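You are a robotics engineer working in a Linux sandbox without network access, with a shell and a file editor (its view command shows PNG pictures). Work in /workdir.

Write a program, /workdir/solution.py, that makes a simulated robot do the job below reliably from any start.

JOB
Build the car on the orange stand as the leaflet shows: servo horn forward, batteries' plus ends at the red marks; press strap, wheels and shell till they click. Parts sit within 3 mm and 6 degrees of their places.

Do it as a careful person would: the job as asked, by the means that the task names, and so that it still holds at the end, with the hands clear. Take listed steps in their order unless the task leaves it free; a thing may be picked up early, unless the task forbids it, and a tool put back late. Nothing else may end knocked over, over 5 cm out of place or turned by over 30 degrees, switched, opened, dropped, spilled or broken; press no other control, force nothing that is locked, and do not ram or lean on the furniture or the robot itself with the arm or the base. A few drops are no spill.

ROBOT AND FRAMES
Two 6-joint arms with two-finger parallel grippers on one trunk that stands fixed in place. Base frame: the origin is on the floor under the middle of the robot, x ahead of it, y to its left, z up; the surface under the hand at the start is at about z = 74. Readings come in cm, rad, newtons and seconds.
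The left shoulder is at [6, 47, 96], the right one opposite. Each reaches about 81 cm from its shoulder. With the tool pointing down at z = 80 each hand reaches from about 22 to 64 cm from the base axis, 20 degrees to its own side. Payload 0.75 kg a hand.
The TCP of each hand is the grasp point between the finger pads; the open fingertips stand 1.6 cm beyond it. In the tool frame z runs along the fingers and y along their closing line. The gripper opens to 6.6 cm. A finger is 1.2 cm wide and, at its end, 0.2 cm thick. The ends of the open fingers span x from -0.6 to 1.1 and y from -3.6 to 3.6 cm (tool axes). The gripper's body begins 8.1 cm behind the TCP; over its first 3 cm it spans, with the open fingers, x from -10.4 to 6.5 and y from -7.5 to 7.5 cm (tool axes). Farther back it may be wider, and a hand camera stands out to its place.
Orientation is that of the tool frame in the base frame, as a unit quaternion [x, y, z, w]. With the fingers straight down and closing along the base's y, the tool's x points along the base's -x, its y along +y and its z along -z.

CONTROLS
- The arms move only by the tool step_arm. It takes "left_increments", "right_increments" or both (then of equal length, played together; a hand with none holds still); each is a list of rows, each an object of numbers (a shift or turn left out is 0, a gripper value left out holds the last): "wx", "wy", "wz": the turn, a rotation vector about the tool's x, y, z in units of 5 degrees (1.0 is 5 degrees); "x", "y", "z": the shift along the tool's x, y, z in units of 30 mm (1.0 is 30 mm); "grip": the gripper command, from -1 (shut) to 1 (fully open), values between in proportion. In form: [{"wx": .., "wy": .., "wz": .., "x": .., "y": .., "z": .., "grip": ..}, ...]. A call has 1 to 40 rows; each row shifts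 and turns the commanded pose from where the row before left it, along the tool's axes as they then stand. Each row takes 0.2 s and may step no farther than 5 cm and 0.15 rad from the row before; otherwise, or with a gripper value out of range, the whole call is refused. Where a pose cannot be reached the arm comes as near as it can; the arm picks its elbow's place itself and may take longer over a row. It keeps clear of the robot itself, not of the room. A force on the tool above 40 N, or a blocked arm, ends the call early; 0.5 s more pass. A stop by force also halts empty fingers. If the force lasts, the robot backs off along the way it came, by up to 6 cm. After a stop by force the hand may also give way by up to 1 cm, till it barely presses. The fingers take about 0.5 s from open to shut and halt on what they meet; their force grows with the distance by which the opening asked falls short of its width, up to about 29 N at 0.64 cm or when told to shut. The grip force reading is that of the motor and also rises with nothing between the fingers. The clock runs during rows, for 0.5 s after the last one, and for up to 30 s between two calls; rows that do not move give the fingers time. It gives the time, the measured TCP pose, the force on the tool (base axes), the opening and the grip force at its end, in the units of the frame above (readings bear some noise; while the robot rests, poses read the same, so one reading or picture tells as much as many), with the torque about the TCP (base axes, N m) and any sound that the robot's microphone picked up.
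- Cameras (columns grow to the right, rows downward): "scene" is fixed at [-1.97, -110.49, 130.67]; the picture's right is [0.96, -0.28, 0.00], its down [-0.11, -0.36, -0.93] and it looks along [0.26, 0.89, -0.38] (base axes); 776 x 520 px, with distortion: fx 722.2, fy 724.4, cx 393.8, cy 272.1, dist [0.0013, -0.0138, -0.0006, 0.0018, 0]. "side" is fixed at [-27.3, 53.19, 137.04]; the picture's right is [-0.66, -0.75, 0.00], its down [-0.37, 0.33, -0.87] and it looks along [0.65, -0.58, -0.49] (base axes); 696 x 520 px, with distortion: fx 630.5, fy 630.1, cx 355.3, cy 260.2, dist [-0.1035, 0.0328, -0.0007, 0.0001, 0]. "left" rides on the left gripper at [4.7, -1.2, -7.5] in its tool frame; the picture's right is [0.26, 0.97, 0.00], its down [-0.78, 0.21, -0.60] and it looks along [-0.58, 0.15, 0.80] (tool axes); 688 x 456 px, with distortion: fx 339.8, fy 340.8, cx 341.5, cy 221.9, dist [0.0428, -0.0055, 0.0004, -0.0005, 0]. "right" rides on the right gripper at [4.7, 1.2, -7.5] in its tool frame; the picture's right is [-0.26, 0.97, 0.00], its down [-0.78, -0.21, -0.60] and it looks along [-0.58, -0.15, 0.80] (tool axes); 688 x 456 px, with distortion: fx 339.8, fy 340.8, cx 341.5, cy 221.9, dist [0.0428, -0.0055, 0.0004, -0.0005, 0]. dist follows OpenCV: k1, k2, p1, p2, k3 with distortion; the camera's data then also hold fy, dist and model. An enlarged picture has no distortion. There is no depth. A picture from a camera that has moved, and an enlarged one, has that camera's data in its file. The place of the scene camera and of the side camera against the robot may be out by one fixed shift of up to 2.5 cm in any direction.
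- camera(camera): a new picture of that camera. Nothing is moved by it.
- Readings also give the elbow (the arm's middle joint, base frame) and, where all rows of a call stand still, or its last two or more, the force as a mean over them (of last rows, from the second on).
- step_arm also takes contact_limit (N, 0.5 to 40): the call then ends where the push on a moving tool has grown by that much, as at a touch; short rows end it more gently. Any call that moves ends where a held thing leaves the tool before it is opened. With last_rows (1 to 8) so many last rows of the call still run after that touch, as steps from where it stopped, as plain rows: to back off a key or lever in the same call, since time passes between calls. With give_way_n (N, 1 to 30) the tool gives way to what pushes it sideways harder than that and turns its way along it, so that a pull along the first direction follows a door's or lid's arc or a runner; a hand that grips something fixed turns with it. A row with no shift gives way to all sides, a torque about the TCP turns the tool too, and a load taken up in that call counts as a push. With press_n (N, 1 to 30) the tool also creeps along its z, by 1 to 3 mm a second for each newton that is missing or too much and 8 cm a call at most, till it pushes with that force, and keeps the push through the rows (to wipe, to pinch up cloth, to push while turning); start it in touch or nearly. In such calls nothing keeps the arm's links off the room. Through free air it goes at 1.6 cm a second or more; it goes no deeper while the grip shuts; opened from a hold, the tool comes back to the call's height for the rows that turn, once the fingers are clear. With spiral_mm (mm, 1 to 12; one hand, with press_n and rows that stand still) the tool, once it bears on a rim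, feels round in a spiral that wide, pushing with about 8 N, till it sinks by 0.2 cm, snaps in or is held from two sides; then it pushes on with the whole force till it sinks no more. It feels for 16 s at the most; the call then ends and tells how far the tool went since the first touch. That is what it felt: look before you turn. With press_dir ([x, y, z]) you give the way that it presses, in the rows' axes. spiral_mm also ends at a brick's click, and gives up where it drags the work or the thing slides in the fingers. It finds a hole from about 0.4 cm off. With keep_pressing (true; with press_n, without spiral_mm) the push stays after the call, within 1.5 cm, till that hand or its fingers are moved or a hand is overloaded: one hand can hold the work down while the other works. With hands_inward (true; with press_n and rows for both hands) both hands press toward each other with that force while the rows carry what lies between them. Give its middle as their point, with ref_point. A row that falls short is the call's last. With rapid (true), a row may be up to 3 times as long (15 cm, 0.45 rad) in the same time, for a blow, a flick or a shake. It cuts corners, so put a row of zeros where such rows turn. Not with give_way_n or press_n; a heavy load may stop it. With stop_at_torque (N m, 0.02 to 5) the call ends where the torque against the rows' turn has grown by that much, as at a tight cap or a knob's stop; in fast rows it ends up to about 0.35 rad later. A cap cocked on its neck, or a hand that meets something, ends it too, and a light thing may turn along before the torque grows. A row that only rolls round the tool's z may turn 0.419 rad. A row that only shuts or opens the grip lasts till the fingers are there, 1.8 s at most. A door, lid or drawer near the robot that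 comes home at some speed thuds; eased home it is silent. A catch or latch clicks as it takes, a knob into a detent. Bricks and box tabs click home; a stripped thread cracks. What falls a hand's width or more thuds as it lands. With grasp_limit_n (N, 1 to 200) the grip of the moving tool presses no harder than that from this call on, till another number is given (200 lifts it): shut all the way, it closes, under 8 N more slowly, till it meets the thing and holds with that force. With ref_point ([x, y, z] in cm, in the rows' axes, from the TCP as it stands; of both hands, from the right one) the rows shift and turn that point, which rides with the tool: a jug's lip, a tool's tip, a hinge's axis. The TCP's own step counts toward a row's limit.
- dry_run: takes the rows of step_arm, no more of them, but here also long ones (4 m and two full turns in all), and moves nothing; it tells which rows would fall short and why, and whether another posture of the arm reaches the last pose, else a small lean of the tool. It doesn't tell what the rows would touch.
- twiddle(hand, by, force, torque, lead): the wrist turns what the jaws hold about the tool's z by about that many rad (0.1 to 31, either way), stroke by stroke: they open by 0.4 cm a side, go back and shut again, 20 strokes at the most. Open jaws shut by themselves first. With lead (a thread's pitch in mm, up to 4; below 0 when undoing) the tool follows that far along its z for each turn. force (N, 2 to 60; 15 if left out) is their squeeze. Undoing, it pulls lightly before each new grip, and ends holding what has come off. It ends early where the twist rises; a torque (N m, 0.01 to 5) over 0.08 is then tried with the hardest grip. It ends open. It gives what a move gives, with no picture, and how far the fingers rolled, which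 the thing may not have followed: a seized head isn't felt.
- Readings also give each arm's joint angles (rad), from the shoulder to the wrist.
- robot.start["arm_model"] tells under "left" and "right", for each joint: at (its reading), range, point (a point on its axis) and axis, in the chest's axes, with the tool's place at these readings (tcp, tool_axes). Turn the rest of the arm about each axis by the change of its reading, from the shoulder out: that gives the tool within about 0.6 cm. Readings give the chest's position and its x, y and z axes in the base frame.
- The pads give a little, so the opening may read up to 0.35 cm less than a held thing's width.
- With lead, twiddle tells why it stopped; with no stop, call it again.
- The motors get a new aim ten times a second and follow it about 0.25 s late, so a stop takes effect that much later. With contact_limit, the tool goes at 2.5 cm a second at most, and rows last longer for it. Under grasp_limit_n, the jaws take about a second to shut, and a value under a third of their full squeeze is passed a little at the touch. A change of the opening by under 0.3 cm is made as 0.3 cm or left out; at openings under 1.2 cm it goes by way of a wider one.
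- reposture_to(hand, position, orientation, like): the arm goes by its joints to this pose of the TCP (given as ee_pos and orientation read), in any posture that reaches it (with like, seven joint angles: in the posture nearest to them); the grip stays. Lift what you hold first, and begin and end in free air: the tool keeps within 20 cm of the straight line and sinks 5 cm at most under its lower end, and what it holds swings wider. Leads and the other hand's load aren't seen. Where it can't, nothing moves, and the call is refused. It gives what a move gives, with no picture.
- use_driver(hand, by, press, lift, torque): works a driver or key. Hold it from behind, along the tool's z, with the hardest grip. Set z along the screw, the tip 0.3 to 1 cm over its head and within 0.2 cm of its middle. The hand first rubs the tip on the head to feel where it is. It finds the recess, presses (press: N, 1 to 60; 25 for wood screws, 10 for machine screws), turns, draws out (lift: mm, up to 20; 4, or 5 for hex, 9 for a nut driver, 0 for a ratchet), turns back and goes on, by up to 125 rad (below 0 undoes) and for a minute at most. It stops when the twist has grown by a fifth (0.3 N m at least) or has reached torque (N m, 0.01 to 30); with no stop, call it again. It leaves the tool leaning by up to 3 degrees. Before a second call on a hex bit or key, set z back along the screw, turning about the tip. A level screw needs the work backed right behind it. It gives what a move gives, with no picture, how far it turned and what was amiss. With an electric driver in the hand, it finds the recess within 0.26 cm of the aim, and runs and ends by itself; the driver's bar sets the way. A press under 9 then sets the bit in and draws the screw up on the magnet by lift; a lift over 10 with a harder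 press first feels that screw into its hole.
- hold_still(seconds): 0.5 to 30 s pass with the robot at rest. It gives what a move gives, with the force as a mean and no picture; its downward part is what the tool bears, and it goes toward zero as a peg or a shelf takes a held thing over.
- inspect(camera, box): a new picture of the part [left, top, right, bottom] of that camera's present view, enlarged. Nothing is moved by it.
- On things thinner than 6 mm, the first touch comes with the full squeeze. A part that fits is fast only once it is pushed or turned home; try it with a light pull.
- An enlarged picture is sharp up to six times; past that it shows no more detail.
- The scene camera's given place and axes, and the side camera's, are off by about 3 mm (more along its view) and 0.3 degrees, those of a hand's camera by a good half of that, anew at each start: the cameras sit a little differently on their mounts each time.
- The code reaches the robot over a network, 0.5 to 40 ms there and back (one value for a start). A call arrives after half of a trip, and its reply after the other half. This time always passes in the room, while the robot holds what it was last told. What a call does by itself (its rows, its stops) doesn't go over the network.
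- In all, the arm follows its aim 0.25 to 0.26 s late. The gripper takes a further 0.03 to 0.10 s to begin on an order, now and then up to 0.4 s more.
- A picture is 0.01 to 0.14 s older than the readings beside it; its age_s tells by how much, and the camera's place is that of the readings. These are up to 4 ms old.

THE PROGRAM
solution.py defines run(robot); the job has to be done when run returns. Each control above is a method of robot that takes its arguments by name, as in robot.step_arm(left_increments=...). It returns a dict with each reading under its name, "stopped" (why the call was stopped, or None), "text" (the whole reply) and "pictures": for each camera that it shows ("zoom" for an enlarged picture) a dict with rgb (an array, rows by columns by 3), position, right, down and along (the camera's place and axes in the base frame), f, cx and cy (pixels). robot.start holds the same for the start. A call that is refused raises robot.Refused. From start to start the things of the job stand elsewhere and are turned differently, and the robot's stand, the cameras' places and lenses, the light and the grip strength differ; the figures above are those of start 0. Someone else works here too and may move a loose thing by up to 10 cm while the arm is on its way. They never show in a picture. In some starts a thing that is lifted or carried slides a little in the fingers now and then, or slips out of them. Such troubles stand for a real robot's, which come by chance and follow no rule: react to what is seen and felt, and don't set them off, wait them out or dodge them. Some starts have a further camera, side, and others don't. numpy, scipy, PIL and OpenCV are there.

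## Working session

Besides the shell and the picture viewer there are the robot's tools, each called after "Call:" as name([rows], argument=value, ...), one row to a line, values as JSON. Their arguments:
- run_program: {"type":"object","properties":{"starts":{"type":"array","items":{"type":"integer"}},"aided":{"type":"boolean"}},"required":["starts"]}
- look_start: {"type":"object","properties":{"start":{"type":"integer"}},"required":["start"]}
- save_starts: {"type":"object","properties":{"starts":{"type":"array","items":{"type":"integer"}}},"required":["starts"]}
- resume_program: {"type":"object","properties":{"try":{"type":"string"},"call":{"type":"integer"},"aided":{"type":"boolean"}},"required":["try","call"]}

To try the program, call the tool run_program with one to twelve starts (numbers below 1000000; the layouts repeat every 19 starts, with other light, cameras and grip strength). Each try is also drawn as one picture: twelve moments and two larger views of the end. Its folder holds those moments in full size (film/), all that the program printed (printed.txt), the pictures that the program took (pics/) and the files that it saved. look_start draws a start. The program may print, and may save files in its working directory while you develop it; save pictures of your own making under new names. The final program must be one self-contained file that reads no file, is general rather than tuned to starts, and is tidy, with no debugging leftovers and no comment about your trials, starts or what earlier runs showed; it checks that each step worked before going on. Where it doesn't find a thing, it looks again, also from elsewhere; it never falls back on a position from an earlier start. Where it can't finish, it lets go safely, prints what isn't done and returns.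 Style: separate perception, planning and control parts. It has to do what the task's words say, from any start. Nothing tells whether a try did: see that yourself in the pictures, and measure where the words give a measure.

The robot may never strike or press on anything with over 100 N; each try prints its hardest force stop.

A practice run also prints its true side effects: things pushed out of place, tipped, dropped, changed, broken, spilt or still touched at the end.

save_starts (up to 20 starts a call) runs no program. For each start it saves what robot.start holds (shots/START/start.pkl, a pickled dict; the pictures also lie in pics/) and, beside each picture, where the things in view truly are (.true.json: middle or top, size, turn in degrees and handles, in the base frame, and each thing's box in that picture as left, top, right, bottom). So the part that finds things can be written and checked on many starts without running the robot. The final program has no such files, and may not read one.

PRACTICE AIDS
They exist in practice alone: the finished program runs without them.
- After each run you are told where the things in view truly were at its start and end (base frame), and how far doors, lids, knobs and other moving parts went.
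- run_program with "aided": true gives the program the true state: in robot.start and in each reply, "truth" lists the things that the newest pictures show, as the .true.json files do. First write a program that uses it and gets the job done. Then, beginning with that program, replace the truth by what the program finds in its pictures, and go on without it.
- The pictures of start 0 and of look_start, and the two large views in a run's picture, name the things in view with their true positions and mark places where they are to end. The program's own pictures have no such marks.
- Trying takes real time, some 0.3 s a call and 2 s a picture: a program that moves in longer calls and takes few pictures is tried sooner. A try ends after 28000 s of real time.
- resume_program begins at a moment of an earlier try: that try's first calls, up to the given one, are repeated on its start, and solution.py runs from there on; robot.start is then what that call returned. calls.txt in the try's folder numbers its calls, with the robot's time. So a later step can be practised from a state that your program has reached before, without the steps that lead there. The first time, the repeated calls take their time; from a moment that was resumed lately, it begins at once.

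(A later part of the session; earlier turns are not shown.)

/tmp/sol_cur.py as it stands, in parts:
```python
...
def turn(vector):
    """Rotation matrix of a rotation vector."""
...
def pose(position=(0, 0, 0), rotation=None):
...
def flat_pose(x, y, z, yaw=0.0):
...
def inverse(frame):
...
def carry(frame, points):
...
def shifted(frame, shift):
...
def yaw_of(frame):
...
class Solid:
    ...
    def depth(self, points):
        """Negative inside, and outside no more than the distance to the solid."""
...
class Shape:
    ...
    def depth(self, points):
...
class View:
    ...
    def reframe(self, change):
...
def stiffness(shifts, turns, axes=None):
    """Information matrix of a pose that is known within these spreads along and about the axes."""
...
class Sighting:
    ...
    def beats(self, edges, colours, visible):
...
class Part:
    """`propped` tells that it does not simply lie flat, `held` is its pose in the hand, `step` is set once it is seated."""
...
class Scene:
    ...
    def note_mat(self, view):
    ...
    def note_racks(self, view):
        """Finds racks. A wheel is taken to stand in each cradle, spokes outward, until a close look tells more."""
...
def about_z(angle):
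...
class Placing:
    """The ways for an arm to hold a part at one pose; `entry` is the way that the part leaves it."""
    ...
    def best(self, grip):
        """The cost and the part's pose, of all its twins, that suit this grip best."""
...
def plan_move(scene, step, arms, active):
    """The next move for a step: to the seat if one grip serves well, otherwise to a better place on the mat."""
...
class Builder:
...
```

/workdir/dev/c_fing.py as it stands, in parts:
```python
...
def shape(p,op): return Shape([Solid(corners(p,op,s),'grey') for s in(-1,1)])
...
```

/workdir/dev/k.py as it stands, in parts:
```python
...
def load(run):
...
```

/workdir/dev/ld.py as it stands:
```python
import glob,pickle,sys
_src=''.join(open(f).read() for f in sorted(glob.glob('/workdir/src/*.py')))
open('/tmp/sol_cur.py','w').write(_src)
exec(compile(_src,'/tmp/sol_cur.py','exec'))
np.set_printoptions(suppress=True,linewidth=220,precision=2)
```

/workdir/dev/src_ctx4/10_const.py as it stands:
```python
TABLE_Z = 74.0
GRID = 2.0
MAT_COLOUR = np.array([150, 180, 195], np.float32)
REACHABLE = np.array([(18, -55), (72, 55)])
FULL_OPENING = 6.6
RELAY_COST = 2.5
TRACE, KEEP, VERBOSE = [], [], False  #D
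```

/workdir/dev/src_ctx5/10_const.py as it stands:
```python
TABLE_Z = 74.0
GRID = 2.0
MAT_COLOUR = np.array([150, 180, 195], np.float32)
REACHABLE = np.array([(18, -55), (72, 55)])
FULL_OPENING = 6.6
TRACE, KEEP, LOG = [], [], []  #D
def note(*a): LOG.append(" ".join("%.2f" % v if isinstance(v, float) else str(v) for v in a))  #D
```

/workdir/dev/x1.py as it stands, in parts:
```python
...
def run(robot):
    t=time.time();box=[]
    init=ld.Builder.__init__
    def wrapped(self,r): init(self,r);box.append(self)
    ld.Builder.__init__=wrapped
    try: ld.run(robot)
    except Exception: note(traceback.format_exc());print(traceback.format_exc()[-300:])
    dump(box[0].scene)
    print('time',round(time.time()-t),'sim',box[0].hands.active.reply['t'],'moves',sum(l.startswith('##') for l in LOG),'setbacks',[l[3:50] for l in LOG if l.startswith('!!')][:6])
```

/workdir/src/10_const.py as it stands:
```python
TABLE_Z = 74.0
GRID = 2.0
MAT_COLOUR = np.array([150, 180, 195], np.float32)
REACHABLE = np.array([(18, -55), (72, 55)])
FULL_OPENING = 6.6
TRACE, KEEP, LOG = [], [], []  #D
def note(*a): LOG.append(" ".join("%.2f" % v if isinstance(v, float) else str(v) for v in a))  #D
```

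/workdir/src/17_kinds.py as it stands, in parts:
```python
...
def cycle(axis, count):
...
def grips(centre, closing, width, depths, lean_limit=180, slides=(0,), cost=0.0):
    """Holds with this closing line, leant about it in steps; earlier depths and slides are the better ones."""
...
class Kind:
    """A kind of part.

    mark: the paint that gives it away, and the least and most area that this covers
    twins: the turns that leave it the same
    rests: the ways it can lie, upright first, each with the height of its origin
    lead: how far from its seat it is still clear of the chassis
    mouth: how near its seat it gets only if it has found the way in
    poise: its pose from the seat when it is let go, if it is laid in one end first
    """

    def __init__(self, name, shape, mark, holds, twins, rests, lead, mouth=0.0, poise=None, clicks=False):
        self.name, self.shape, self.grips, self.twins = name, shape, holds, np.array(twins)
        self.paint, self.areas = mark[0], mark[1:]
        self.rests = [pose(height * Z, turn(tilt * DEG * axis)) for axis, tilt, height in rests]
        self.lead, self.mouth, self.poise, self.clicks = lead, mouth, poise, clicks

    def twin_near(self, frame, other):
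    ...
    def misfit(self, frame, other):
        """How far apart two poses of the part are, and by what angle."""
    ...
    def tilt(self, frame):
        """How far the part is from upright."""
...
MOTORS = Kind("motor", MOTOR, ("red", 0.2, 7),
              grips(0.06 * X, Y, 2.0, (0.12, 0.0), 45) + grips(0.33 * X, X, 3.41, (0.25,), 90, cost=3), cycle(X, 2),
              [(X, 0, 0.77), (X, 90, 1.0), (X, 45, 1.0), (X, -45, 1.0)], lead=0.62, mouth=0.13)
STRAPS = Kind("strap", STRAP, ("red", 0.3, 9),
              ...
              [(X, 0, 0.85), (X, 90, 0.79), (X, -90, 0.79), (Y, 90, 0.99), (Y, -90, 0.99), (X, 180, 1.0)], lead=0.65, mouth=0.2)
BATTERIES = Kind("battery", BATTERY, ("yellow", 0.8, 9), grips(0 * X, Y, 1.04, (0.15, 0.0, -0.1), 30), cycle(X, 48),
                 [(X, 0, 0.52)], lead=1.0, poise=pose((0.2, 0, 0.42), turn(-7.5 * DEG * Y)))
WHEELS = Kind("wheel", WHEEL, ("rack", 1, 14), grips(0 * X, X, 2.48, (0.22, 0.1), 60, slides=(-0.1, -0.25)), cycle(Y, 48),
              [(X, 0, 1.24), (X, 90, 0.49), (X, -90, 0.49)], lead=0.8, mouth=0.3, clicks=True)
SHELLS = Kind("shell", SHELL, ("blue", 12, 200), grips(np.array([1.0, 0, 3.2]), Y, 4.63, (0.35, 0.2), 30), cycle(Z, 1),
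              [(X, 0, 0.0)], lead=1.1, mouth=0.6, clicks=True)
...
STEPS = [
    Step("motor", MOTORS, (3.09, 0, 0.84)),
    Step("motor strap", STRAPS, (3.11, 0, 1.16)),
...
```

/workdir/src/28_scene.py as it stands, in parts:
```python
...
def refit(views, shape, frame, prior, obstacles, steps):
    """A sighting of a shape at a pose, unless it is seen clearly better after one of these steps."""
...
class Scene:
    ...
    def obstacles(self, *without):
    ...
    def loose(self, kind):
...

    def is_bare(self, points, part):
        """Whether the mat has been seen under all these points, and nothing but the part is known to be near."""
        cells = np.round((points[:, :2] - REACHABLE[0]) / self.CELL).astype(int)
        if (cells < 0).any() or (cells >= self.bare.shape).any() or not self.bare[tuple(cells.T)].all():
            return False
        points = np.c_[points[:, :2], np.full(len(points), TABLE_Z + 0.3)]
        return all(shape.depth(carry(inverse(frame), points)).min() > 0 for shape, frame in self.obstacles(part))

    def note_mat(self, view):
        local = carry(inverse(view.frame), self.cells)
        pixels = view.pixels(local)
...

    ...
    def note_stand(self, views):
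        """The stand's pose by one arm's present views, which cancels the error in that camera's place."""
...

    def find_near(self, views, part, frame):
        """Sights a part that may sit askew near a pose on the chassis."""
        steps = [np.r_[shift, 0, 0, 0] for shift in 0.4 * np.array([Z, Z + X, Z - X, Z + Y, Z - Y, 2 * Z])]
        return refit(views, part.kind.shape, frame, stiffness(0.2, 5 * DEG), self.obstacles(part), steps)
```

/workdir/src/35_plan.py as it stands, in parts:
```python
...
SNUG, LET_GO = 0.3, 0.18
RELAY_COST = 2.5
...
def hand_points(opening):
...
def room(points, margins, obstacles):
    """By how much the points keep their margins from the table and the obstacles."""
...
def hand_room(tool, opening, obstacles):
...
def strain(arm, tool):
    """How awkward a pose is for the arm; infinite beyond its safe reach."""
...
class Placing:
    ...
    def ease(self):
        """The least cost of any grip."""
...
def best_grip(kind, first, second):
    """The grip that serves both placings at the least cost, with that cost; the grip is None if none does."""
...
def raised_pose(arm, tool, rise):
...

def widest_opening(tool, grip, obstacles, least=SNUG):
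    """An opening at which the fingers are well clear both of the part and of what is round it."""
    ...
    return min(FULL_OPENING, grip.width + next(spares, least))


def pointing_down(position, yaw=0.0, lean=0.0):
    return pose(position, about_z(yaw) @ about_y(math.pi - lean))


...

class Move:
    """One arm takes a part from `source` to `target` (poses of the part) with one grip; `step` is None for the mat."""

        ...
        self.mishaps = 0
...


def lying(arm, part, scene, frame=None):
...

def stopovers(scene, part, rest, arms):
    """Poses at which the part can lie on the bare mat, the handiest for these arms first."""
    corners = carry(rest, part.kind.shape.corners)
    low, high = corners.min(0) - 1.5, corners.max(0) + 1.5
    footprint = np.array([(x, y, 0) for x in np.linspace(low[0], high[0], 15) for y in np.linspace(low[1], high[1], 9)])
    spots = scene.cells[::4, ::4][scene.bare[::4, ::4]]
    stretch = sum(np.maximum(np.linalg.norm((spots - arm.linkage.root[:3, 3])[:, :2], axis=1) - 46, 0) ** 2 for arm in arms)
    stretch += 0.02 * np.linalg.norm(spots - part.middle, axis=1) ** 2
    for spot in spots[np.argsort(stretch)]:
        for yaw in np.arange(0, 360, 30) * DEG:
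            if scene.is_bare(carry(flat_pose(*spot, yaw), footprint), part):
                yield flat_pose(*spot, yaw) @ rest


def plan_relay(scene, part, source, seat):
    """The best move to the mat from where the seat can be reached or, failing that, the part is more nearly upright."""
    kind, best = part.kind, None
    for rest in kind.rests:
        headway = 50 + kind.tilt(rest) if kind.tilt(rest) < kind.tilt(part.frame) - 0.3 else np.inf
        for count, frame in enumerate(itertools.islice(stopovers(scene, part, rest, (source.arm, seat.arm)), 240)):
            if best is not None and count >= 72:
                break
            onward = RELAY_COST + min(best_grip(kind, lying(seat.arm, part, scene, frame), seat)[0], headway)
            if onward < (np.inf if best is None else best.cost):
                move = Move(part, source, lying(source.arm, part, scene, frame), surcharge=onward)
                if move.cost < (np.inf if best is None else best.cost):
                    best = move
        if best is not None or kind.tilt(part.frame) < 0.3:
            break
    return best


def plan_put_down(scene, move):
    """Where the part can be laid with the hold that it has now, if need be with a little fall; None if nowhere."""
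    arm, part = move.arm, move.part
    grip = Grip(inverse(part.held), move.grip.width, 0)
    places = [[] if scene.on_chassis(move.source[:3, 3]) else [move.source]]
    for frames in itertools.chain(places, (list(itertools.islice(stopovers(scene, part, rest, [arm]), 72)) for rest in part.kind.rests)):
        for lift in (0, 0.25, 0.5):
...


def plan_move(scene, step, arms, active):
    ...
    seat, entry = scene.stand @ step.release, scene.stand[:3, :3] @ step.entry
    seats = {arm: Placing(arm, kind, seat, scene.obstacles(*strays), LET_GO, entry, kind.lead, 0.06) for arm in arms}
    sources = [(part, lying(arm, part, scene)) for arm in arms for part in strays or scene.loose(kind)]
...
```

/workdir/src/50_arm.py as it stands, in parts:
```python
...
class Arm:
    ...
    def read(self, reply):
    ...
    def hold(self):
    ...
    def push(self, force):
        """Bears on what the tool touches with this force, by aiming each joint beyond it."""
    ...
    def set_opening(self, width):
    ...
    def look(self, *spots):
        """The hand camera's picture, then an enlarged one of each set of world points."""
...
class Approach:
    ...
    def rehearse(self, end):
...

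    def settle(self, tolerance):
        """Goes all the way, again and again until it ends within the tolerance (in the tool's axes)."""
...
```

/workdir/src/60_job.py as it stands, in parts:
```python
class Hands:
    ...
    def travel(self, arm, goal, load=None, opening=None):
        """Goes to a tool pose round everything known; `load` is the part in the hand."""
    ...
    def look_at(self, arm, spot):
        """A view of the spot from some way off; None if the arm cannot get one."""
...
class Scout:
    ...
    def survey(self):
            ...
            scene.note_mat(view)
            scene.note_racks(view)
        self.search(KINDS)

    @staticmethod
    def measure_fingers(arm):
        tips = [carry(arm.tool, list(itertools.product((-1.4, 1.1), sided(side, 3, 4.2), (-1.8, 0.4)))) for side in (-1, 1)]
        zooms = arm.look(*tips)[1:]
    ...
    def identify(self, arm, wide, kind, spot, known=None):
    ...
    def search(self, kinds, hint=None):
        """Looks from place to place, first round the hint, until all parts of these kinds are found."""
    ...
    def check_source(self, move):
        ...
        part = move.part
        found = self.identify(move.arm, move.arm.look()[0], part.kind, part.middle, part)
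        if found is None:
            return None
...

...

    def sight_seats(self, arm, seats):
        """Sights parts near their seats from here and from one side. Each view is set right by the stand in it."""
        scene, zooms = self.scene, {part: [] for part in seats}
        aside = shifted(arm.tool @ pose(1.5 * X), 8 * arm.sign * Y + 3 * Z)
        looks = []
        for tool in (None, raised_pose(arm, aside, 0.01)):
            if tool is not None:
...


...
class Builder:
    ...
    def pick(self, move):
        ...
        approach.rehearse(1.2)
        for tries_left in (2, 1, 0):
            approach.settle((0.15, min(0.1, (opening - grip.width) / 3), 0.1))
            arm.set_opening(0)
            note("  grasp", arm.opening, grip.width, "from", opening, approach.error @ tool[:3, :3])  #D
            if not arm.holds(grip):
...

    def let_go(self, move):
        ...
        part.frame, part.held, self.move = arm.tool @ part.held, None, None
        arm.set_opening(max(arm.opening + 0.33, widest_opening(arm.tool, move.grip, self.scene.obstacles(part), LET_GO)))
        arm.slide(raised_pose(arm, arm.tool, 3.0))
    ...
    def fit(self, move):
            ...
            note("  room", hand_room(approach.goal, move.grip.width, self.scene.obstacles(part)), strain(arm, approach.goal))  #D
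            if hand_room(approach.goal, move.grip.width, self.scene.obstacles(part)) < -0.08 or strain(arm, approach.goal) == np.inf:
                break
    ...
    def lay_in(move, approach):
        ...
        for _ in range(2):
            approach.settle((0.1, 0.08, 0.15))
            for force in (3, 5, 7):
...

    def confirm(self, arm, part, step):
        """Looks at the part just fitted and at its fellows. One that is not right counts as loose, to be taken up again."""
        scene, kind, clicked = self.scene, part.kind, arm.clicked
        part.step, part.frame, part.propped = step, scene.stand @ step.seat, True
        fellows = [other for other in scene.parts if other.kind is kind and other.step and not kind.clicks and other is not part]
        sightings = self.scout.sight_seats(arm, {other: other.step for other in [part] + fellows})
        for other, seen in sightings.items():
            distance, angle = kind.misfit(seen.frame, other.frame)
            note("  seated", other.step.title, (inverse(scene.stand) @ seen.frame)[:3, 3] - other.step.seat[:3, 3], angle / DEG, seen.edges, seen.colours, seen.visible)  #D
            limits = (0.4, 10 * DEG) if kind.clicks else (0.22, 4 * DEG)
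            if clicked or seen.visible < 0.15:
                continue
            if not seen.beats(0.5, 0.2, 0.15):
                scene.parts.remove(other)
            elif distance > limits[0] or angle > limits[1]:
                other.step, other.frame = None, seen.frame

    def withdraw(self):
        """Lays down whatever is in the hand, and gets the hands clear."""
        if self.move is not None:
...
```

View /workdir/dev/s.png

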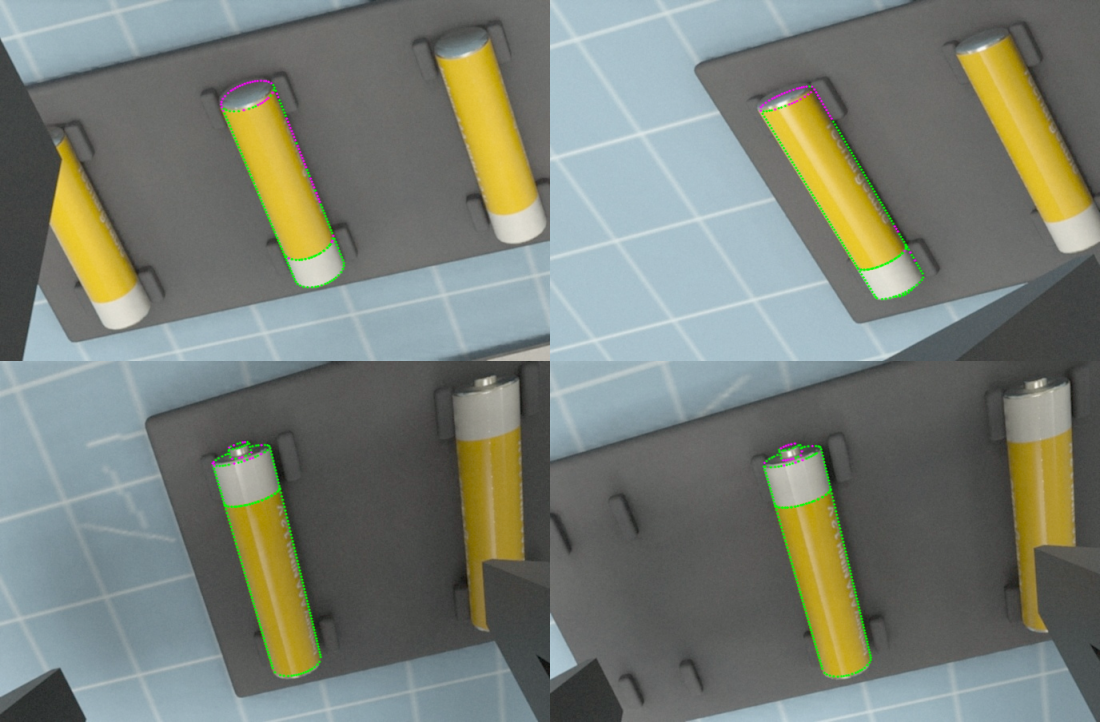

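```bash
cd /workdir; cat > dev/ed.py <<'EOF'
def sub(path, old, new):
    path='/workdir/src/'+path
    s=open(path).read()
    assert s.count(old)==1, (path, s.count(old), old)
    open(path,'w').write(s.replace(old,new))
def cut(path, start, end, new):
    path='/workdir/src/'+path
    s=open(path).read()
    assert s.count(start)==1, (path, s.count(start), start)
    a=s.index(start);b=s.index(end,a+1) if end else len(s)
    open(path,'w').write(s[:a]+new+s[b:])
EOF
cd dev; python - <<'EOF'
from ed import *
k='17_kinds.py'
sub(k,'''    poise: its pose from the seat when it is let go, if it is laid in one end first
''','''    poise: its pose from the seat when it is let go, if it is laid in with its -x end first
    berth: how far the fingers keep from everything else at its seat
''')
sub(k,'poise=None, clicks=False):','poise=None, berth=0.06, clicks=False):')
sub(k,'self.lead, self.mouth, self.poise, self.clicks = lead, mouth, poise, clicks','self.lead, self.mouth, self.poise, self.berth, self.clicks = lead, mouth, poise, berth, clicks')
sub(k,'lead=0.62, mouth=0.13)','lead=0.6, poise=pose((0.2, 0, 0.19), turn(-7.5 * DEG * Y)))')
sub(k,'(0.12, 0.0), 45)','(0.15, 0.0), 45)')
sub(k,'''grips(0 * X, Y, 1.04, (0.15, 0.0, -0.1), 30), cycle(X, 48),
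                 [(X, 0, 0.52)], lead=1.0, poise=pose((0.2, 0, 0.42), turn(-7.5 * DEG * Y)))''','''grips(0 * X, Y, 1.04, (0.12, 0.0), 30, slides=(-0.65, 0, 0.65)), cycle(X, 48),
                 [(X, 0, 0.52)], lead=1.0, poise=pose((0.2, 0, 0.52), turn(-10 * DEG * Y)), berth=0.25)''')
sub(k,'(3.09, 0, 0.84)','(3.05, 0, 0.77)')
p='35_plan.py'
sub(p,'entry, kind.lead, 0.06)','entry, kind.lead, kind.berth)')
cut(p,'def widest_opening(','def pointing_down','''def widest_opening(tool, grip, obstacles, least=SNUG, margin=0.0):
    """An opening at which the fingers are well clear both of the part and of what is round it."""
    spares = (spare for spare in (1.8, 1.3, 0.9, 0.6) if hand_room(tool, grip.width + spare + 0.2, obstacles) > margin)
    return min(FULL_OPENING, grip.width + next(spares, least))


''')
sub(p,'''class Move:''','''def side_glance(arm, obstacles):
    """A tool pose from which the camera sees from another side what is now under the fingers; None if the arm has none."""
    for roll, back in itertools.product((75, -75, 50, -50, 25, -25), (3, 1)):
        tool = arm.tool @ pose(rotation=about_z(roll * DEG)) @ pose((back, 0, -0.5))
        if strain(arm, tool) < np.inf and room(carry(tool, hand_points(FULL_OPENING)), 1.0, obstacles) > 0:
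            return tool
    return None


class Move:''')
cut(p,'def stopovers(','def plan_put_down','''def stopovers(scene, part, rest, arms):
    """Poses at which the part can lie on the bare mat, the handiest for these arms first."""
    corners = carry(rest, part.kind.shape.corners)
    low, high = corners.min(0) - 1.2, corners.max(0) + 1.2
    footprint = np.array([(x, y, 0) for x in np.linspace(low[0], high[0], 15) for y in np.linspace(low[1], high[1], 9)])
    spots = scene.cells[::4, ::4][scene.bare[::4, ::4]]
    stretch = sum(np.maximum(np.linalg.norm((spots - arm.linkage.root[:3, 3])[:, :2], axis=1) - 46, 0) ** 2 for arm in arms)
    stretch += 0.02 * np.linalg.norm(spots - part.middle, axis=1) ** 2
    for spot in spots[np.argsort(stretch)[:300]]:
        for yaw in np.arange(0, 360, 30) * DEG:
            if scene.is_bare(carry(flat_pose(*spot, yaw), footprint), part):
                yield flat_pose(*spot, yaw) @ rest


def plan_relay(scene, part, source, seat):
    """The best move to the mat from where the seat can be reached or, failing that, the part is more nearly upright."""
    kind, moves = part.kind, []
    for rest in kind.rests:
        headway = 50 + kind.tilt(rest) if kind.tilt(rest) < kind.tilt(part.frame) - 0.3 else np.inf
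        patience = 600
        for frame in stopovers(scene, part, rest, (source.arm, seat.arm)):
            least = moves[-1].cost if moves else np.inf
            onward = RELAY_COST + min(best_grip(kind, lying(seat.arm, part, scene, frame), seat)[0], headway)
            if onward < least:
                move = Move(part, source, lying(source.arm, part, scene, frame), surcharge=onward)
                if move.cost < least:
                    moves.append(move)
                    patience = min(patience, 72)
            patience -= 1
            if not patience:
                break
        if moves or kind.tilt(part.frame) < 0.3:
            break
    return moves[-1] if moves else None


''')
a='50_arm.py'
cut(a,'    def settle(self, tolerance):',None,'''    def settle(self, tolerance, tries=8):
        """Goes all the way, again and again until it rests within the tolerance (in the tool's axes). False if it never does."""
        for _ in range(tries):
            self.rehearse(0.0)
            if self.within(tolerance):
                self.arm.hold()
                if self.within(tolerance):
                    return True
        self.arm.hold()
        return False

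    def within(self, tolerance):
        note("    settle", self.error @ self.goal[:3, :3])  #D
        return (np.abs(self.error @ self.goal[:3, :3]) < tolerance).all()


''')
j='60_job.py'
cut(j,'''        for tries_left in (2, 1, 0):''','''            arm.set_opening(0)''','''        for tries_left in (2, 1, 0):
            if not approach.settle(np.array([0.15, min(0.12, (opening - grip.width) / 3), 0.1]) + 0.02 * (2 - tries_left)) and tries_left:
                continue
''')
sub(j,'self.scene.obstacles(part), LET_GO)))','self.scene.obstacles(part), LET_GO, part.kind.berth)))')
sub(j,'''        aside = shifted(arm.tool @ pose(1.5 * X), 8 * arm.sign * Y + 3 * Z)
''','')
sub(j,'(None, raised_pose(arm, aside, 0.01))','(None, side_glance(arm, scene.obstacles()))')
sub(j,'self.scene.obstacles(part)) < -0.08 or','self.scene.obstacles(part)) < kind.berth - 0.14 or')
cut(j,'''            approach.settle((0.1, 0.08, 0.15))''','''    def confirm''','''            if not approach.settle((0.1, 0.1, 0.15), 4):
                continue
            for force in (3, 5, 7):
                if force < 7 or approach.error @ heel < 0.12:
                    arm.push(force * heel)
                    note("    heel", force, approach.error @ np.c_[heel, np.cross(Z, heel), Z])  #D
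            arm.hold()
            along, across, above = approach.error @ np.c_[heel, np.cross(Z, heel), Z]
            note("    laid", along, across, above)  #D
            if 0.03 < along < 0.38 and abs(across) < 0.12 and -0.14 < above < 0.26:
                return True
        return False

''')
cut(j,'''    def confirm''','''    def withdraw''','''    def confirm(self, arm, part, step):
        """Unless it has clicked, looks at the part just fitted and at its fellows. One that is not right counts as loose."""
        scene, kind = self.scene, part.kind
        part.step, part.frame, part.propped = step, scene.stand @ step.seat, True
        if arm.clicked:
            return
        fellows = [other for other in scene.parts if other.kind is kind and other.step and not kind.clicks and other is not part]
        for other, seen in self.scout.sight_seats(arm, [part] + fellows).items():
            distance, angle = kind.misfit(seen.frame, other.frame)
            note("  seated", other.step.title, (inverse(scene.stand) @ seen.frame)[:3, 3] - other.step.seat[:3, 3], angle / DEG, seen.edges, seen.colours, seen.visible, TRUTH(other))  #D
            limits = (0.4, 10 * DEG) if kind.clicks else (0.22, 3.6 * DEG)
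            if seen.visible < 0.15:
                continue
            if not seen.beats(0.5, 0.2, 0.15):
                scene.parts.remove(other)
            elif distance > limits[0] or angle > limits[1]:
                other.step, other.frame = None, seen.frame

''')
cut(j,'''    def sight_seats''','''

# =====''','''    def sight_seats(self, arm, parts):
        """Sights parts near their seats from here and from one side. Each view is set right by the stand in it."""
        scene, looks = self.scene, []
        for tool in (None, side_glance(arm, scene.obstacles())):
            if tool is not None:
                self.hands.travel(arm, tool)
            views = arm.look(*[carry(part.frame, 1.5 * part.kind.shape.corners) for part in parts])
            looks.append((scene.note_stand(views[:2]), views[1:]))
        for stand, zooms in looks:
            for zoom in zooms:
                zoom.reframe(scene.stand @ inverse(stand))
        sightings = {part: scene.find_near([zooms[k] for _, zooms in looks], part) for k, part in enumerate(parts)}
        for k, part in enumerate(parts): KEEP.extend(("seat", part.kind.name, zooms[k], sightings[part].frame) for _, zooms in looks)  #D
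        return sightings
''')
s='28_scene.py'
sub(s,'''    def find_near(self, views, part, frame):
        """Sights a part that may sit askew near a pose on the chassis."""''','''    def find_near(self, views, part):
        """Sights a part that may sit askew near its pose on the chassis."""''')
sub(s,'return refit(views, part.kind.shape, frame, stiffness(0.2','return refit(views, part.kind.shape, part.frame, stiffness(0.2')
sub('10_const.py','TRACE, KEEP, LOG = [], [], []  #D\n','TRACE, KEEP, LOG, LAST = [], [], [], {}  #D\ndef TRUTH(part): return min((t for t in LAST.get("truth", []) if part.kind.name in t["name"].split()[-1]), key=lambda t: np.linalg.norm(np.array(t["centre"]) - LAST["shift"] - part.middle), default={}).get("tilt")  #D\n')
EOF
python - <<'EOF'
import pickle
s=pickle.load(open('/workdir/shots/1/start.pkl','rb'));print(s.keys())
EOF
cat xb.py | head -30
```

```text
dict_keys(['stopped', 'text', 't', 'left_ee_pos', 'left_orientation', 'left_force', 'left_wrist_torque', 'left_grip_width', 'left_gripper_force', 'left_joint angles', 'left_elbow', 'right_ee_pos', 'right_orientation', 'right_force', 'right_wrist_torque', 'right_grip_width', 'right_gripper_force', 'right_joint angles', 'right_elbow', 'chest position', 'chest axes', 'pictures', 'arm_model'])
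from ld import *
import time
def down(x,y,z,yaw=0,lean=0): return pose((x,y,z),about_z(yaw*DEG)@about_y(math.pi-lean*DEG))
def move(A,T,step=0.08):
    goal=A.calibration.joints(T)
    q0=A.joints;n=int(np.ceil(np.abs(goal-q0).max()/step))
    aim,m=A.follow([q0+(goal-q0)*(i+1)/n for i in range(n)])
    A.friction.learn(A.joints,aim,m);A.hold()
def viewpose(A,target,R,dist,v=150,u=344):
    M=A.calibration.mount
    return pose(np.array(target)-R@(M[:3,3]+M[:3,:3]@unit([(u-341.5)/340,(v-222)/340,1])*dist),R)
def strip(v):
    v.maps={};return v.__dict__
def unstrip(d):
    v=View.__new__(View);v.__dict__.update(d);return v
```

```bash
cd /workdir/dev; python - <<'EOF'
from ed import *
cut('10_const.py','def TRUTH(part)','def note','def TRUTH(part): return [(t["centre"][1], t["centre"][2], t["tilt"]) for t in LAST.get("truth") or [] if part.kind.name in t["name"].split()[-1] and t["centre"][2] > 78]  #D\n')
s=open('x1.py').read()
s=s.replace("    ld.Builder.__init__=wrapped\n","""    ld.Builder.__init__=wrapped
    class Spy:
        def __getattr__(self,name):
            f=getattr(real,name)
            if name!='camera': return f
            def g(**kw):
                r=f(**kw);LAST['truth']=r.get('truth');return r
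            return g
    real,robot=robot,Spy()
""")
open('x1.py','w').write(s)
EOF
cat > pl.py <<'EOF'
from xb import *
import json,glob
class R: pass
def make(n):
    r=R();r.start=pickle.load(open(f'/workdir/shots/{n}/start.pkl','rb'))
    things={}
    for f in glob.glob(f'/workdir/shots/{n}/pics/*.true.json'):
        for t in json.load(open(f))['things']: things[(t['name'],*t['centre'])]=t
    things=list(things.values())
    sc=Scene();arms=(Arm(r,'right'),Arm(r,'left'))
    bat=[t for t in things if 'battery' in t['name']];wh=[t for t in things if 'wheel' in t['name']]
    x=bat[0]['centre'][0]-4.8;y=max(t['centre'][1] for t in bat)+14.6
    sc.stand=pose((x,y,79.25))
    sc.racks=[(BATTERY_RACK,pose((x+4.8,y-20.9,74)))]+[(WHEEL_RACK,flat_pose(x-9.2,y+s*17,74,0 if s>0 else math.pi)) for s in (-1,1)]
    for sh,f in sc.racks[1:]: sc.parts+=[Part(WHEELS,f@pose((0,yy,1.63)),True) for yy in(-2.3,2.3)]
    for t in things:
        c,yaw,nm=t['centre'],t['yaw']*DEG,t['name']
        if 'battery' in nm: sc.parts.append(Part(BATTERIES,flat_pose(c[0],c[1],74.92,0)))
        if nm=='club motor': sc.parts.append(Part(MOTORS,flat_pose(c[0],c[1],74.77,yaw+math.pi)@pose((-.33,0,0))))
        if 'strap' in nm: sc.parts.append(Part(STRAPS,flat_pose(c[0],c[1],74.635,yaw+math.pi/2)))
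        if 'servo' in nm: sc.parts.append(Part(SERVOS,flat_pose(c[0],c[1],74.85,yaw-math.pi/2)))
        if 'shell' in nm: sc.parts.append(Part(SHELLS,flat_pose(c[0],c[1],74,yaw-math.pi/2)))
        if 'leaflet' in nm: sc.fixtures.append((LEAFLET,flat_pose(c[0],c[1],74,yaw+math.pi/2)@pose((-7.25,0,0))))
    sc.bare=(sc.cells[...,0]>x-17.7+2)&(sc.cells[...,0]<x+9)&(sc.cells[...,1]<y+45)&(sc.cells[...,1]>y-30)
    return sc,arms
if __name__=='__main__':
  for n in map(int,sys.argv[1:]):
    sc,arms=make(n);out=[];t0=time.time();active=arms[0]
    for step in STEPS:
        for k in range(4):
            m=plan_move(sc,step,arms,active)
            if m is None: out.append(step.title+' NONE');break
            active=m.arm
            out.append('%s%s%s%.1f'%(step.kind.name[:3],m.arm.side[0].upper(),'' if m.step else '~',m.cost))
            if m.step: m.part.step,m.part.frame=step,sc.stand@step.seat;break
            m.part.frame=m.target;m.part.propped=False
            if step.kind is SHELLS: out.append(str(m.target[:2,3]))
    print(n,' '.join(out),'t%.0f'%(time.time()-t0),flush=True)
EOF
(python pl.py 0 1 2 3 4 5 6 7 8 9 > /tmp/a.txt 2>&1 &  python pl.py 10 11 12 13 14 15 16 17 18 > /tmp/b.txt 2>&1; wait); cat /tmp/a.txt /tmp/b.txt
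```

```text
0 motL~2.9 motR0.8 strL~3.0 strR0.6 serR1.4 batR0.6 batR0.6 batR1.3 batR1.0 wheR1.1 wheR0.1 wheL2.2 wheL1.5 sheL4.5 t21
1 motL~6.1 motR1.7 strL~7.9 strR1.7 serR4.1 batR1.0 batR1.7 batR1.4 batR1.4 wheR1.1 wheR0.8 wheR2.3 wheR3.0 body shell NONE t17
2 motL~5.1 motR3.0 strL~5.4 strR3.3 serL~3.0 serR0.8 batR0.6 batR1.8 batR1.4 batR3.4 wheR1.1 wheR1.3 wheL2.7 wheL5.8 body shell NONE t32
3 motR1.2 strL~2.6 strR0.6 serR0.2 batR0.4 batR0.5 batR1.4 batR1.0 wheR1.1 wheR0.1 wheR1.7 wheR0.8 sheL~3.3 [38.  3.] sheR1.1 t17
4 motL~2.8 motR0.8 strR0.6 serL1.8 batR0.9 batR0.9 batR1.7 batR1.8 wheR1.1 wheR0.1 wheL2.2 wheL1.5 sheL4.6 t17
5 motR2.9 strL~8.3 strR0.6 serR0.5 batR0.4 batR0.6 batR1.3 batR1.1 wheR1.1 wheR0.2 wheR1.7 wheR0.5 sheL~3.8 [42.  1.] sheR1.1 t20
6 motR0.3 strR~6.2 strR0.1 serR0.1 batR0.4 batR0.4 batR0.8 batR1.2 wheR1.1 wheR0.1 wheR1.7 wheR0.1 sheL~3.0 [38.  1.] sheR0.7 t25
7 motR~7.3 motR1.3 strL1.5 serL0.2 batR0.9 batR1.1 batR1.4 batR1.5 wheR1.1 wheR0.4 wheL2.2 wheL0.4 sheL0.7 t18
8 motR0.2 strL~2.6 strR0.6 serR0.2 batR0.4 batR0.4 batR1.4 batR1.0 wheR1.1 wheR0.1 wheR2.2 wheR1.6 sheL~4.2 [42.  3.] sheR1.7 t15
9 motL1.5 strL9.6 serL0.2 batR1.0 batR1.1 batR1.4 batR1.5 wheR1.1 wheR0.4 wheL2.2 wheL0.4 sheL0.6 t22
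10 motR0.3 strR0.1 serR1.1 batR0.4 batR0.6 batR1.3 batR1.1 wheR1.1 wheR0.2 wheR1.7 wheR0.5 sheL~3.8 [42.  1.] sheR1.1 t10
11 motR3.5 strR0.1 serR0.4 batR0.4 batR0.6 batR1.3 batR1.0 wheR1.1 wheR0.1 wheR1.7 wheR0.1 sheL~3.1 [38.  1.] sheR0.7 t11
12 motR5.6 strR0.1 serR0.1 batR0.6 batR0.8 batR1.3 batR1.4 wheR1.1 wheR0.2 wheR1.8 wheR1.1 sheL~10.0 [48. -1.] sheR3.1 t19
13 motL~3.3 motR1.2 strL~5.8 strR1.2 serR2.6 batR0.4 batR0.9 batR1.4 batR1.2 wheR1.1 wheR0.4 wheR3.1 wheR2.9 sheL~11.1 [48.  5.] sheR6.9 t25
14 motR2.6 strL~5.7 strR3.3 serL~2.9 serR0.8 batR0.8 batR3.0 batR1.5 batR3.5 wheR1.1 wheR1.4 wheL2.7 wheL5.8 body shell NONE t28
15 motL~6.3 motR0.8 strR0.2 serR0.1 batR0.4 batR0.4 batR1.3 batR1.0 wheR1.1 wheR0.1 wheR1.7 wheR0.8 sheL~3.3 [38.  3.] sheR1.1 t19
16 motR0.2 strL~2.6 strR0.6 serR0.1 batR0.4 batR0.7 batR1.3 batR1.0 wheR1.1 wheR0.1 wheR1.7 wheR0.8 sheL~3.2 [38.  3.] sheR1.1 t17
17 motR1.3 strL1.5 serL0.1 batR1.0 batR1.1 batR1.4 batR1.5 wheR1.1 wheR0.4 wheL2.2 wheL0.4 sheL0.6 t13
18 motL~2.9 motR0.8 strR0.2 serR0.6 batR0.5 batR0.7 batR1.4 batR1.0 wheR1.1 wheR0.1 wheR1.7 wheR0.8 sheL~3.2 [38.  3.] sheR1.1 t15
```

```bash
cd /workdir/dev; cat > t7.py <<'EOF'
from pl import *
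for lim in (30,45,60):
  SHELLS.grips=grips(np.array([1.0, 0, 3.2]), Y, 4.63, (0.35, 0.2), lim)
  for n in (1,2,13):
    sc,arms=make(n);step=STEPS[-1]
    for s in STEPS[:-1]:
        p=sc.loose(s.kind)[0];p.step,p.frame=s,sc.stand@s.seat
    part=sc.loose(SHELLS)[0]
    seats=[Placing(a,SHELLS,sc.stand@step.release,sc.obstacles(),LET_GO,Z,1.1,.06) for a in arms]
    def leans(P): return sorted({round(math.degrees(math.atan2(g.frame[0,2],-g.frame[2,2]))):round(P.best(g)[0],1) for g in SHELLS.grips if P.best(g)[0]<np.inf}.items())
    print(lim,n,'seat R',leans(seats[0]),'L',leans(seats[1]),'src',leans(lying(arms[1],part,sc)))
    m=plan_move(sc,step,arms,arms[0])
    print('   ',None if m is None else (m.arm.side,m.step is not None,m.cost,m.target[:3,3],yaw_of(m.target)/DEG))
EOF
python t7.py
```

```text
30 1 seat R [(0, np.float64(1.8)), (7, np.float64(0.5)), (15, np.float64(1.2)), (23, np.float64(2.5)), (30, np.float64(4.2))] L [] src [(-30, np.float64(4.1)), (-23, np.float64(2.4)), (-15, np.float64(1.1)), (-7, np.float64(0.3)), (0, np.float64(0.1)), (7, np.float64(0.3)), (15, np.float64(1.1)), (23, np.float64(2.6)), (30, np.float64(6.2))]
    None
30 2 seat R [(7, np.float64(2.8)), (15, np.float64(1.3)), (23, np.float64(2.5)), (30, np.float64(4.2))] L [] src [(15, np.float64(2.4)), (23, np.float64(2.5))]
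    None
30 13 seat R [(-7, np.float64(5.1)), (0, np.float64(0.7)), (7, np.float64(0.5)), (15, np.float64(1.2)), (23, np.float64(2.5)), (30, np.float64(4.2))] L [] src [(-30, np.float64(4.2)), (-23, np.float64(2.4)), (-15, np.float64(1.1)), (-7, np.float64(0.4)), (0, np.float64(0.1)), (7, np.float64(0.4)), (15, np.float64(1.1)), (23, np.float64(2.3)), (30, np.float64(4.1))]
    ('left', False, np.float64(11.064744188947353), array([48.,  5., 74.]), 59.99999999999999)
45 1 seat R [(0, np.float64(1.8)), (7, np.float64(0.5)), (15, np.float64(1.2)), (23, np.float64(2.5)), (30, np.float64(4.2)), (38, np.float64(6.4)), (45, np.float64(9.2))] L [] src [(-45, np.float64(9.2)), (-38, np.float64(6.4)), (-30, np.float64(4.1)), (-23, np.float64(2.4)), (-15, np.float64(1.1)), (-7, np.float64(0.3)), (0, np.float64(0.1)), (7, np.float64(0.3)), (15, np.float64(1.1)), (23, np.float64(2.6)), (30, np.float64(6.2))]
    None
45 2 seat R [(7, np.float64(2.8)), (15, np.float64(1.3)), (23, np.float64(2.5)), (30, np.float64(4.2)), (38, np.float64(6.4)), (45, np.float64(9.2))] L [] src [(15, np.float64(2.4)), (23, np.float64(2.5))]
    None
45 13 seat R [(-7, np.float64(5.1)), (0, np.float64(0.7)), (7, np.float64(0.5)), (15, np.float64(1.2)), (23, np.float64(2.5)), (30, np.float64(4.2)), (38, np.float64(6.4)), (45, np.float64(9.1))] L [] src [(-45, np.float64(9.2)), (-38, np.float64(6.4)), (-30, np.float64(4.2)), (-23, np.float64(2.4)), (-15, np.float64(1.1)), (-7, np.float64(0.4)), (0, np.float64(0.1)), (7, np.float64(0.4)), (15, np.float64(1.1)), (23, np.float64(2.3)), (30, np.float64(4.1)), (38, np.float64(6.6))]
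    ('left', False, np.float64(11.064744188947353), array([48.,  5., 74.]), 59.99999999999999)
60 1 seat R [(0, np.float64(1.8)), (7, np.float64(0.5)), (15, np.float64(1.2)), (23, np.float64(2.5)), (30, np.float64(4.2)), (38, np.float64(6.4)), (45, np.float64(9.2)), (53, np.float64(12.4))] L [] src [(-53, np.float64(12.5)), (-45, np.float64(9.2)), (-38, np.float64(6.4)), (-30, np.float64(4.1)), (-23, np.float64(2.4)), (-15, np.float64(1.1)), (-7, np.float64(0.3)), (0, np.float64(0.1)), (7, np.float64(0.3)), (15, np.float64(1.1)), (23, np.float64(2.6)), (30, np.float64(6.2))]
    None
60 2 seat R [(7, np.float64(2.8)), (15, np.float64(1.3)), (23, np.float64(2.5)), (30, np.float64(4.2)), (38, np.float64(6.4)), (45, np.float64(9.2)), (53, np.float64(12.4))] L [(53, np.float64(13.6))] src [(15, np.float64(2.4)), (23, np.float64(2.5))]
    None
60 13 seat R [(-7, np.float64(5.1)), (0, np.float64(0.7)), (7, np.float64(0.5)), (15, np.float64(1.2)), (23, np.float64(2.5)), (30, np.float64(4.2)), (38, np.float64(6.4)), (45, np.float64(9.1)), (53, np.float64(12.4))] L [] src [(-53, np.float64(12.5)), (-45, np.float64(9.2)), (-38, np.float64(6.4)), (-30, np.float64(4.2)), (-23, np.float64(2.4)), (-15, np.float64(1.1)), (-7, np.float64(0.4)), (0, np.float64(0.1)), (7, np.float64(0.4)), (15, np.float64(1.1)), (23, np.float64(2.3)), (30, np.float64(4.1)), (38, np.float64(6.6))]
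    ('left', False, np.float64(11.064744188947353), array([48.,  5., 74.]), 59.99999999999999)
```

```bash
cd /workdir/dev; python - <<'EOF'
from ed import *
p='35_plan.py'
cut(p,'def stopovers(','def plan_put_down','''def stopovers(scene, part, rest, arms):
    """Poses at which the part can lie on the bare mat, the handiest for these arms first."""
    free, options = scene.free_mat(part).astype(np.uint8), []
    reach = math.ceil(np.linalg.norm(part.kind.shape.corners, axis=1).max() / scene.CELL)
    stretch = sum(np.maximum(np.linalg.norm((scene.cells - arm.linkage.root[:3, 3])[..., :2], axis=-1) - 46, 0) ** 2 for arm in arms)
    stretch += 0.02 * np.linalg.norm(scene.cells - part.middle, axis=-1) ** 2
    for yaw in np.arange(0, 360, 30) * DEG:
        corners = carry(flat_pose(0, 0, 0, yaw) @ rest, part.kind.shape.corners)[:, 1::-1] / scene.CELL + reach
        footprint = cv2.fillConvexPoly(np.zeros((2 * reach + 1,) * 2, np.uint8), cv2.convexHull(np.round(corners).astype(np.int32)), 1)
        clearance = scene.CELL * cv2.distanceTransform(cv2.erode(free, footprint, borderValue=0), cv2.DIST_L2, 3)
        costs = np.where(clearance > 0.9, stretch + 150 * np.maximum(2 - clearance, 0), np.inf)
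        cells = np.argwhere((costs < np.inf))
        cells = cells[np.argsort(costs[tuple(cells.T)])]
        options += [(costs[tuple(cell)], scene.cells[tuple(cell)], yaw) for cell in cells[np.unique(cells // 4, axis=0, return_index=True)[1]]]
    return [flat_pose(*spot, yaw) @ rest for _, spot, yaw in sorted(options, key=lambda option: option[0])[:400]]


def plan_relay(scene, part, source, goal, twice=True):
    """The best move to the mat from where the goal can be reached, if need be by one more such move.
    Failing that, it is one that leaves the part more nearly upright."""
    kind, moves = part.kind, []
    for rest in kind.rests:
        headway = 50 + kind.tilt(rest) if kind.tilt(rest) < kind.tilt(part.frame) - 0.3 else np.inf
        stops, least, patience = [], np.inf, np.inf
        for frame in stopovers(scene, part, rest, (source.arm, goal.arm)):
            onward = RELAY_COST + min(best_grip(kind, lying(goal.arm, part, scene, frame), goal)[0], headway)
            if onward < least:
                stops.append((onward, lying(source.arm, part, scene, frame)))
                moves.append(Move(part, source, stops[-1][1], surcharge=onward))
                least = min(least, moves[-1].cost)
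            patience = min(patience, 72 if least < np.inf else np.inf) - 1
            if not patience:
                break
        if twice and stops and least > 4 * RELAY_COST and rest is kind.rests[0]:
            onward, stop = min(stops[:100], key=lambda pair: pair[0] + pair[1].ease())
            moves += filter(None, [plan_relay(scene, part, source, stop, False)])
            moves[-1].cost += onward
        if any(move.cost < np.inf for move in moves) or kind.tilt(part.frame) < 0.3:
            break
    return min((move for move in moves if move.cost < np.inf), key=lambda move: move.cost, default=None)


''')
sub(p,'(list(itertools.islice(stopovers(scene, part, rest, [arm]), 72)) for rest','(stopovers(scene, part, rest, [arm])[:72] for rest')
cut('28_scene.py','    def is_bare(','    def note_mat','''    def free_mat(self, part):
        """The cells where the mat has been seen, and where nothing but the part is known to stand."""
        free = self.bare.copy()
        for shape, frame in self.obstacles(part):
            free &= shape.bounds.depth(carry(inverse(frame), self.cells + 0.3 * Z)) > 0.15
        return free

''')
sub('17_kinds.py','(0.35, 0.2), 30)','(0.35, 0.2), 45)')
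EOF
sed -i 's/x-17.7+2)/x-17.7+1.4)/' pl.py
(python pl.py 1 2 3 5 7 9 > /tmp/a.txt 2>&1 &  python pl.py 12 13 14 15 6 0 > /tmp/b.txt 2>&1; wait); cat /tmp/a.txt /tmp/b.txt
```

```text
1 motL~4.0 motR1.7 strL~7.8 strR1.7 serR4.1 batR1.0 batR1.7 batR1.4 batR1.4 wheR1.1 wheR0.8 wheR2.3 wheR3.0 sheL~9.9 [ 41.5 -10.5] sheR1.1 t22
2 motL~5.1 motR3.0 strL~5.4 strR3.3 serL~3.0 serR0.8 batR0.6 batR1.8 batR1.4 batR3.4 wheR1.1 wheR1.3 wheL2.7 wheL5.8 sheL~6.9 [36.5 -5.5] sheR2.4 t26
3 motR1.2 strL~2.6 strR0.6 serR0.2 batR0.4 batR0.5 batR1.4 batR1.0 wheR1.1 wheR0.1 wheR1.7 wheR0.8 sheL~2.7 [26.5 -5.5] sheR0.6 t19
5 motR2.9 strL~8.2 strR0.6 serR0.5 batR0.4 batR0.6 batR1.3 batR1.1 wheR1.1 wheR0.2 wheR1.7 wheR0.5 sheL~3.7 [41.5  1. ] sheR1.1 t22
7 motR~7.3 motR0.9 strL1.5 serL0.2 batR0.9 batR1.1 batR1.4 batR1.5 wheR1.1 wheR0.4 wheL2.2 wheL0.4 sheL0.7 t19
9 motL1.5 strL9.6 serL0.2 batR1.0 batR1.1 batR1.4 batR1.5 wheR1.1 wheR0.4 wheL2.2 wheL0.4 sheL0.6 t30
12 motR5.6 strR0.1 serR0.1 batR0.6 batR0.8 batR1.3 batR1.4 wheR1.1 wheR0.2 wheR1.8 wheR1.1 sheL~7.8 [46.5 -1.5] sheR1.7 t19
13 motL~3.2 motR1.2 strL~5.8 strR1.3 serR2.6 batR0.4 batR0.9 batR1.4 batR1.2 wheR1.1 wheR0.4 wheR3.1 wheR2.9 sheL~3.9 [36.5 -5.5] sheR1.0 t24
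14 motR2.6 strL~5.7 strR3.3 serL~2.9 serR0.8 batR0.8 batR3.0 batR1.5 batR3.5 wheR1.1 wheR1.4 wheL2.7 wheL5.8 sheL~4.6 [36.5 -0.5] sheR2.5 t24
15 motL~6.4 motR0.8 strR0.2 serR0.1 batR0.4 batR0.4 batR1.3 batR1.0 wheR1.1 wheR0.1 wheR1.7 wheR0.8 sheL~2.7 [26.5 -5.5] sheR0.6 t16
6 motR0.3 strR~6.2 strR0.1 serR0.1 batR0.4 batR0.4 batR0.8 batR1.2 wheR1.1 wheR0.1 wheR1.7 wheR0.1 sheL~2.8 [37.  -1.5] sheR0.6 t24
0 motL~2.9 motR0.7 strL~3.6 strR1.1 serR1.4 batR0.6 batR0.6 batR1.3 batR1.0 wheR1.1 wheR0.1 wheL2.2 wheL1.5 sheL~2.7 [26.5 -5.5] sheR0.6 t21
```

```bash
cd /workdir/dev; python - <<'EOF'
from ed import *
sub('35_plan.py','''            moves += filter(None, [plan_relay(scene, part, source, stop, False)])
            moves[-1].cost += onward
''','''            first = plan_relay(scene, part, source, stop, False)
            if first is not None:
                first.cost += onward
                moves.append(first)
''')
j='60_job.py'
sub(j,'''            scene.note_racks(view)
        self.search(KINDS)
''','''            scene.note_racks(view)
        self.search(KINDS)
        front = hands.look_at(hands.active, carry(scene.stand, (-14, 4, -CHASSIS_HEIGHT)))
        if front is not None:
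            scene.note_mat(front)
''')
sub(j,'''        found = self.identify(move.arm, move.arm.look()[0], part.kind, part.middle, part)
''','''        wide = move.arm.look()[0]
        self.scene.note_mat(wide)
        found = self.identify(move.arm, wide, part.kind, part.middle, part)
''')
EOF
cat > sm.py <<'EOF'
import sys,glob,re
for d in sorted(glob.glob(f'/workdir/runs/{sys.argv[1]}_start*'),key=lambda d:int(d.split('start')[1])):
    try: L=open(d+'/log.txt').read().split('\n')
    except Exception: print(d,'no log');continue
    out=[];
    for l in L:
        if l.startswith('##'):
            w=l.split();i=w.index('from');out.append(' '+(w[1][:3] if w[2] not in('strap','servo','shell') else w[2][:3])+w[i-2][0].upper()+('' if w[i-1]=='True' else '~'))
        elif l.startswith('!!'): out.append('['+re.sub(r'^!! \w+ (the )?','',l)[:22]+' @'+l.split()[-1]+']')
        elif l.startswith('    peck'): out.append('p')
        elif l.startswith('    laid'): out.append('l')
        elif l.startswith('  hold'): out.append('h')
        elif l.startswith('  grasp'): out.append('g')
        elif l.startswith('    pull'): out.append('u')
        elif l.startswith('    stop'): out.append('S')
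        elif 'Traceback' in l: out.append(' CRASH')
    print(d.split('start')[1],''.join(out).replace('gh',':'))
EOF
python -c "import ld"
```

```text
(no output)
```

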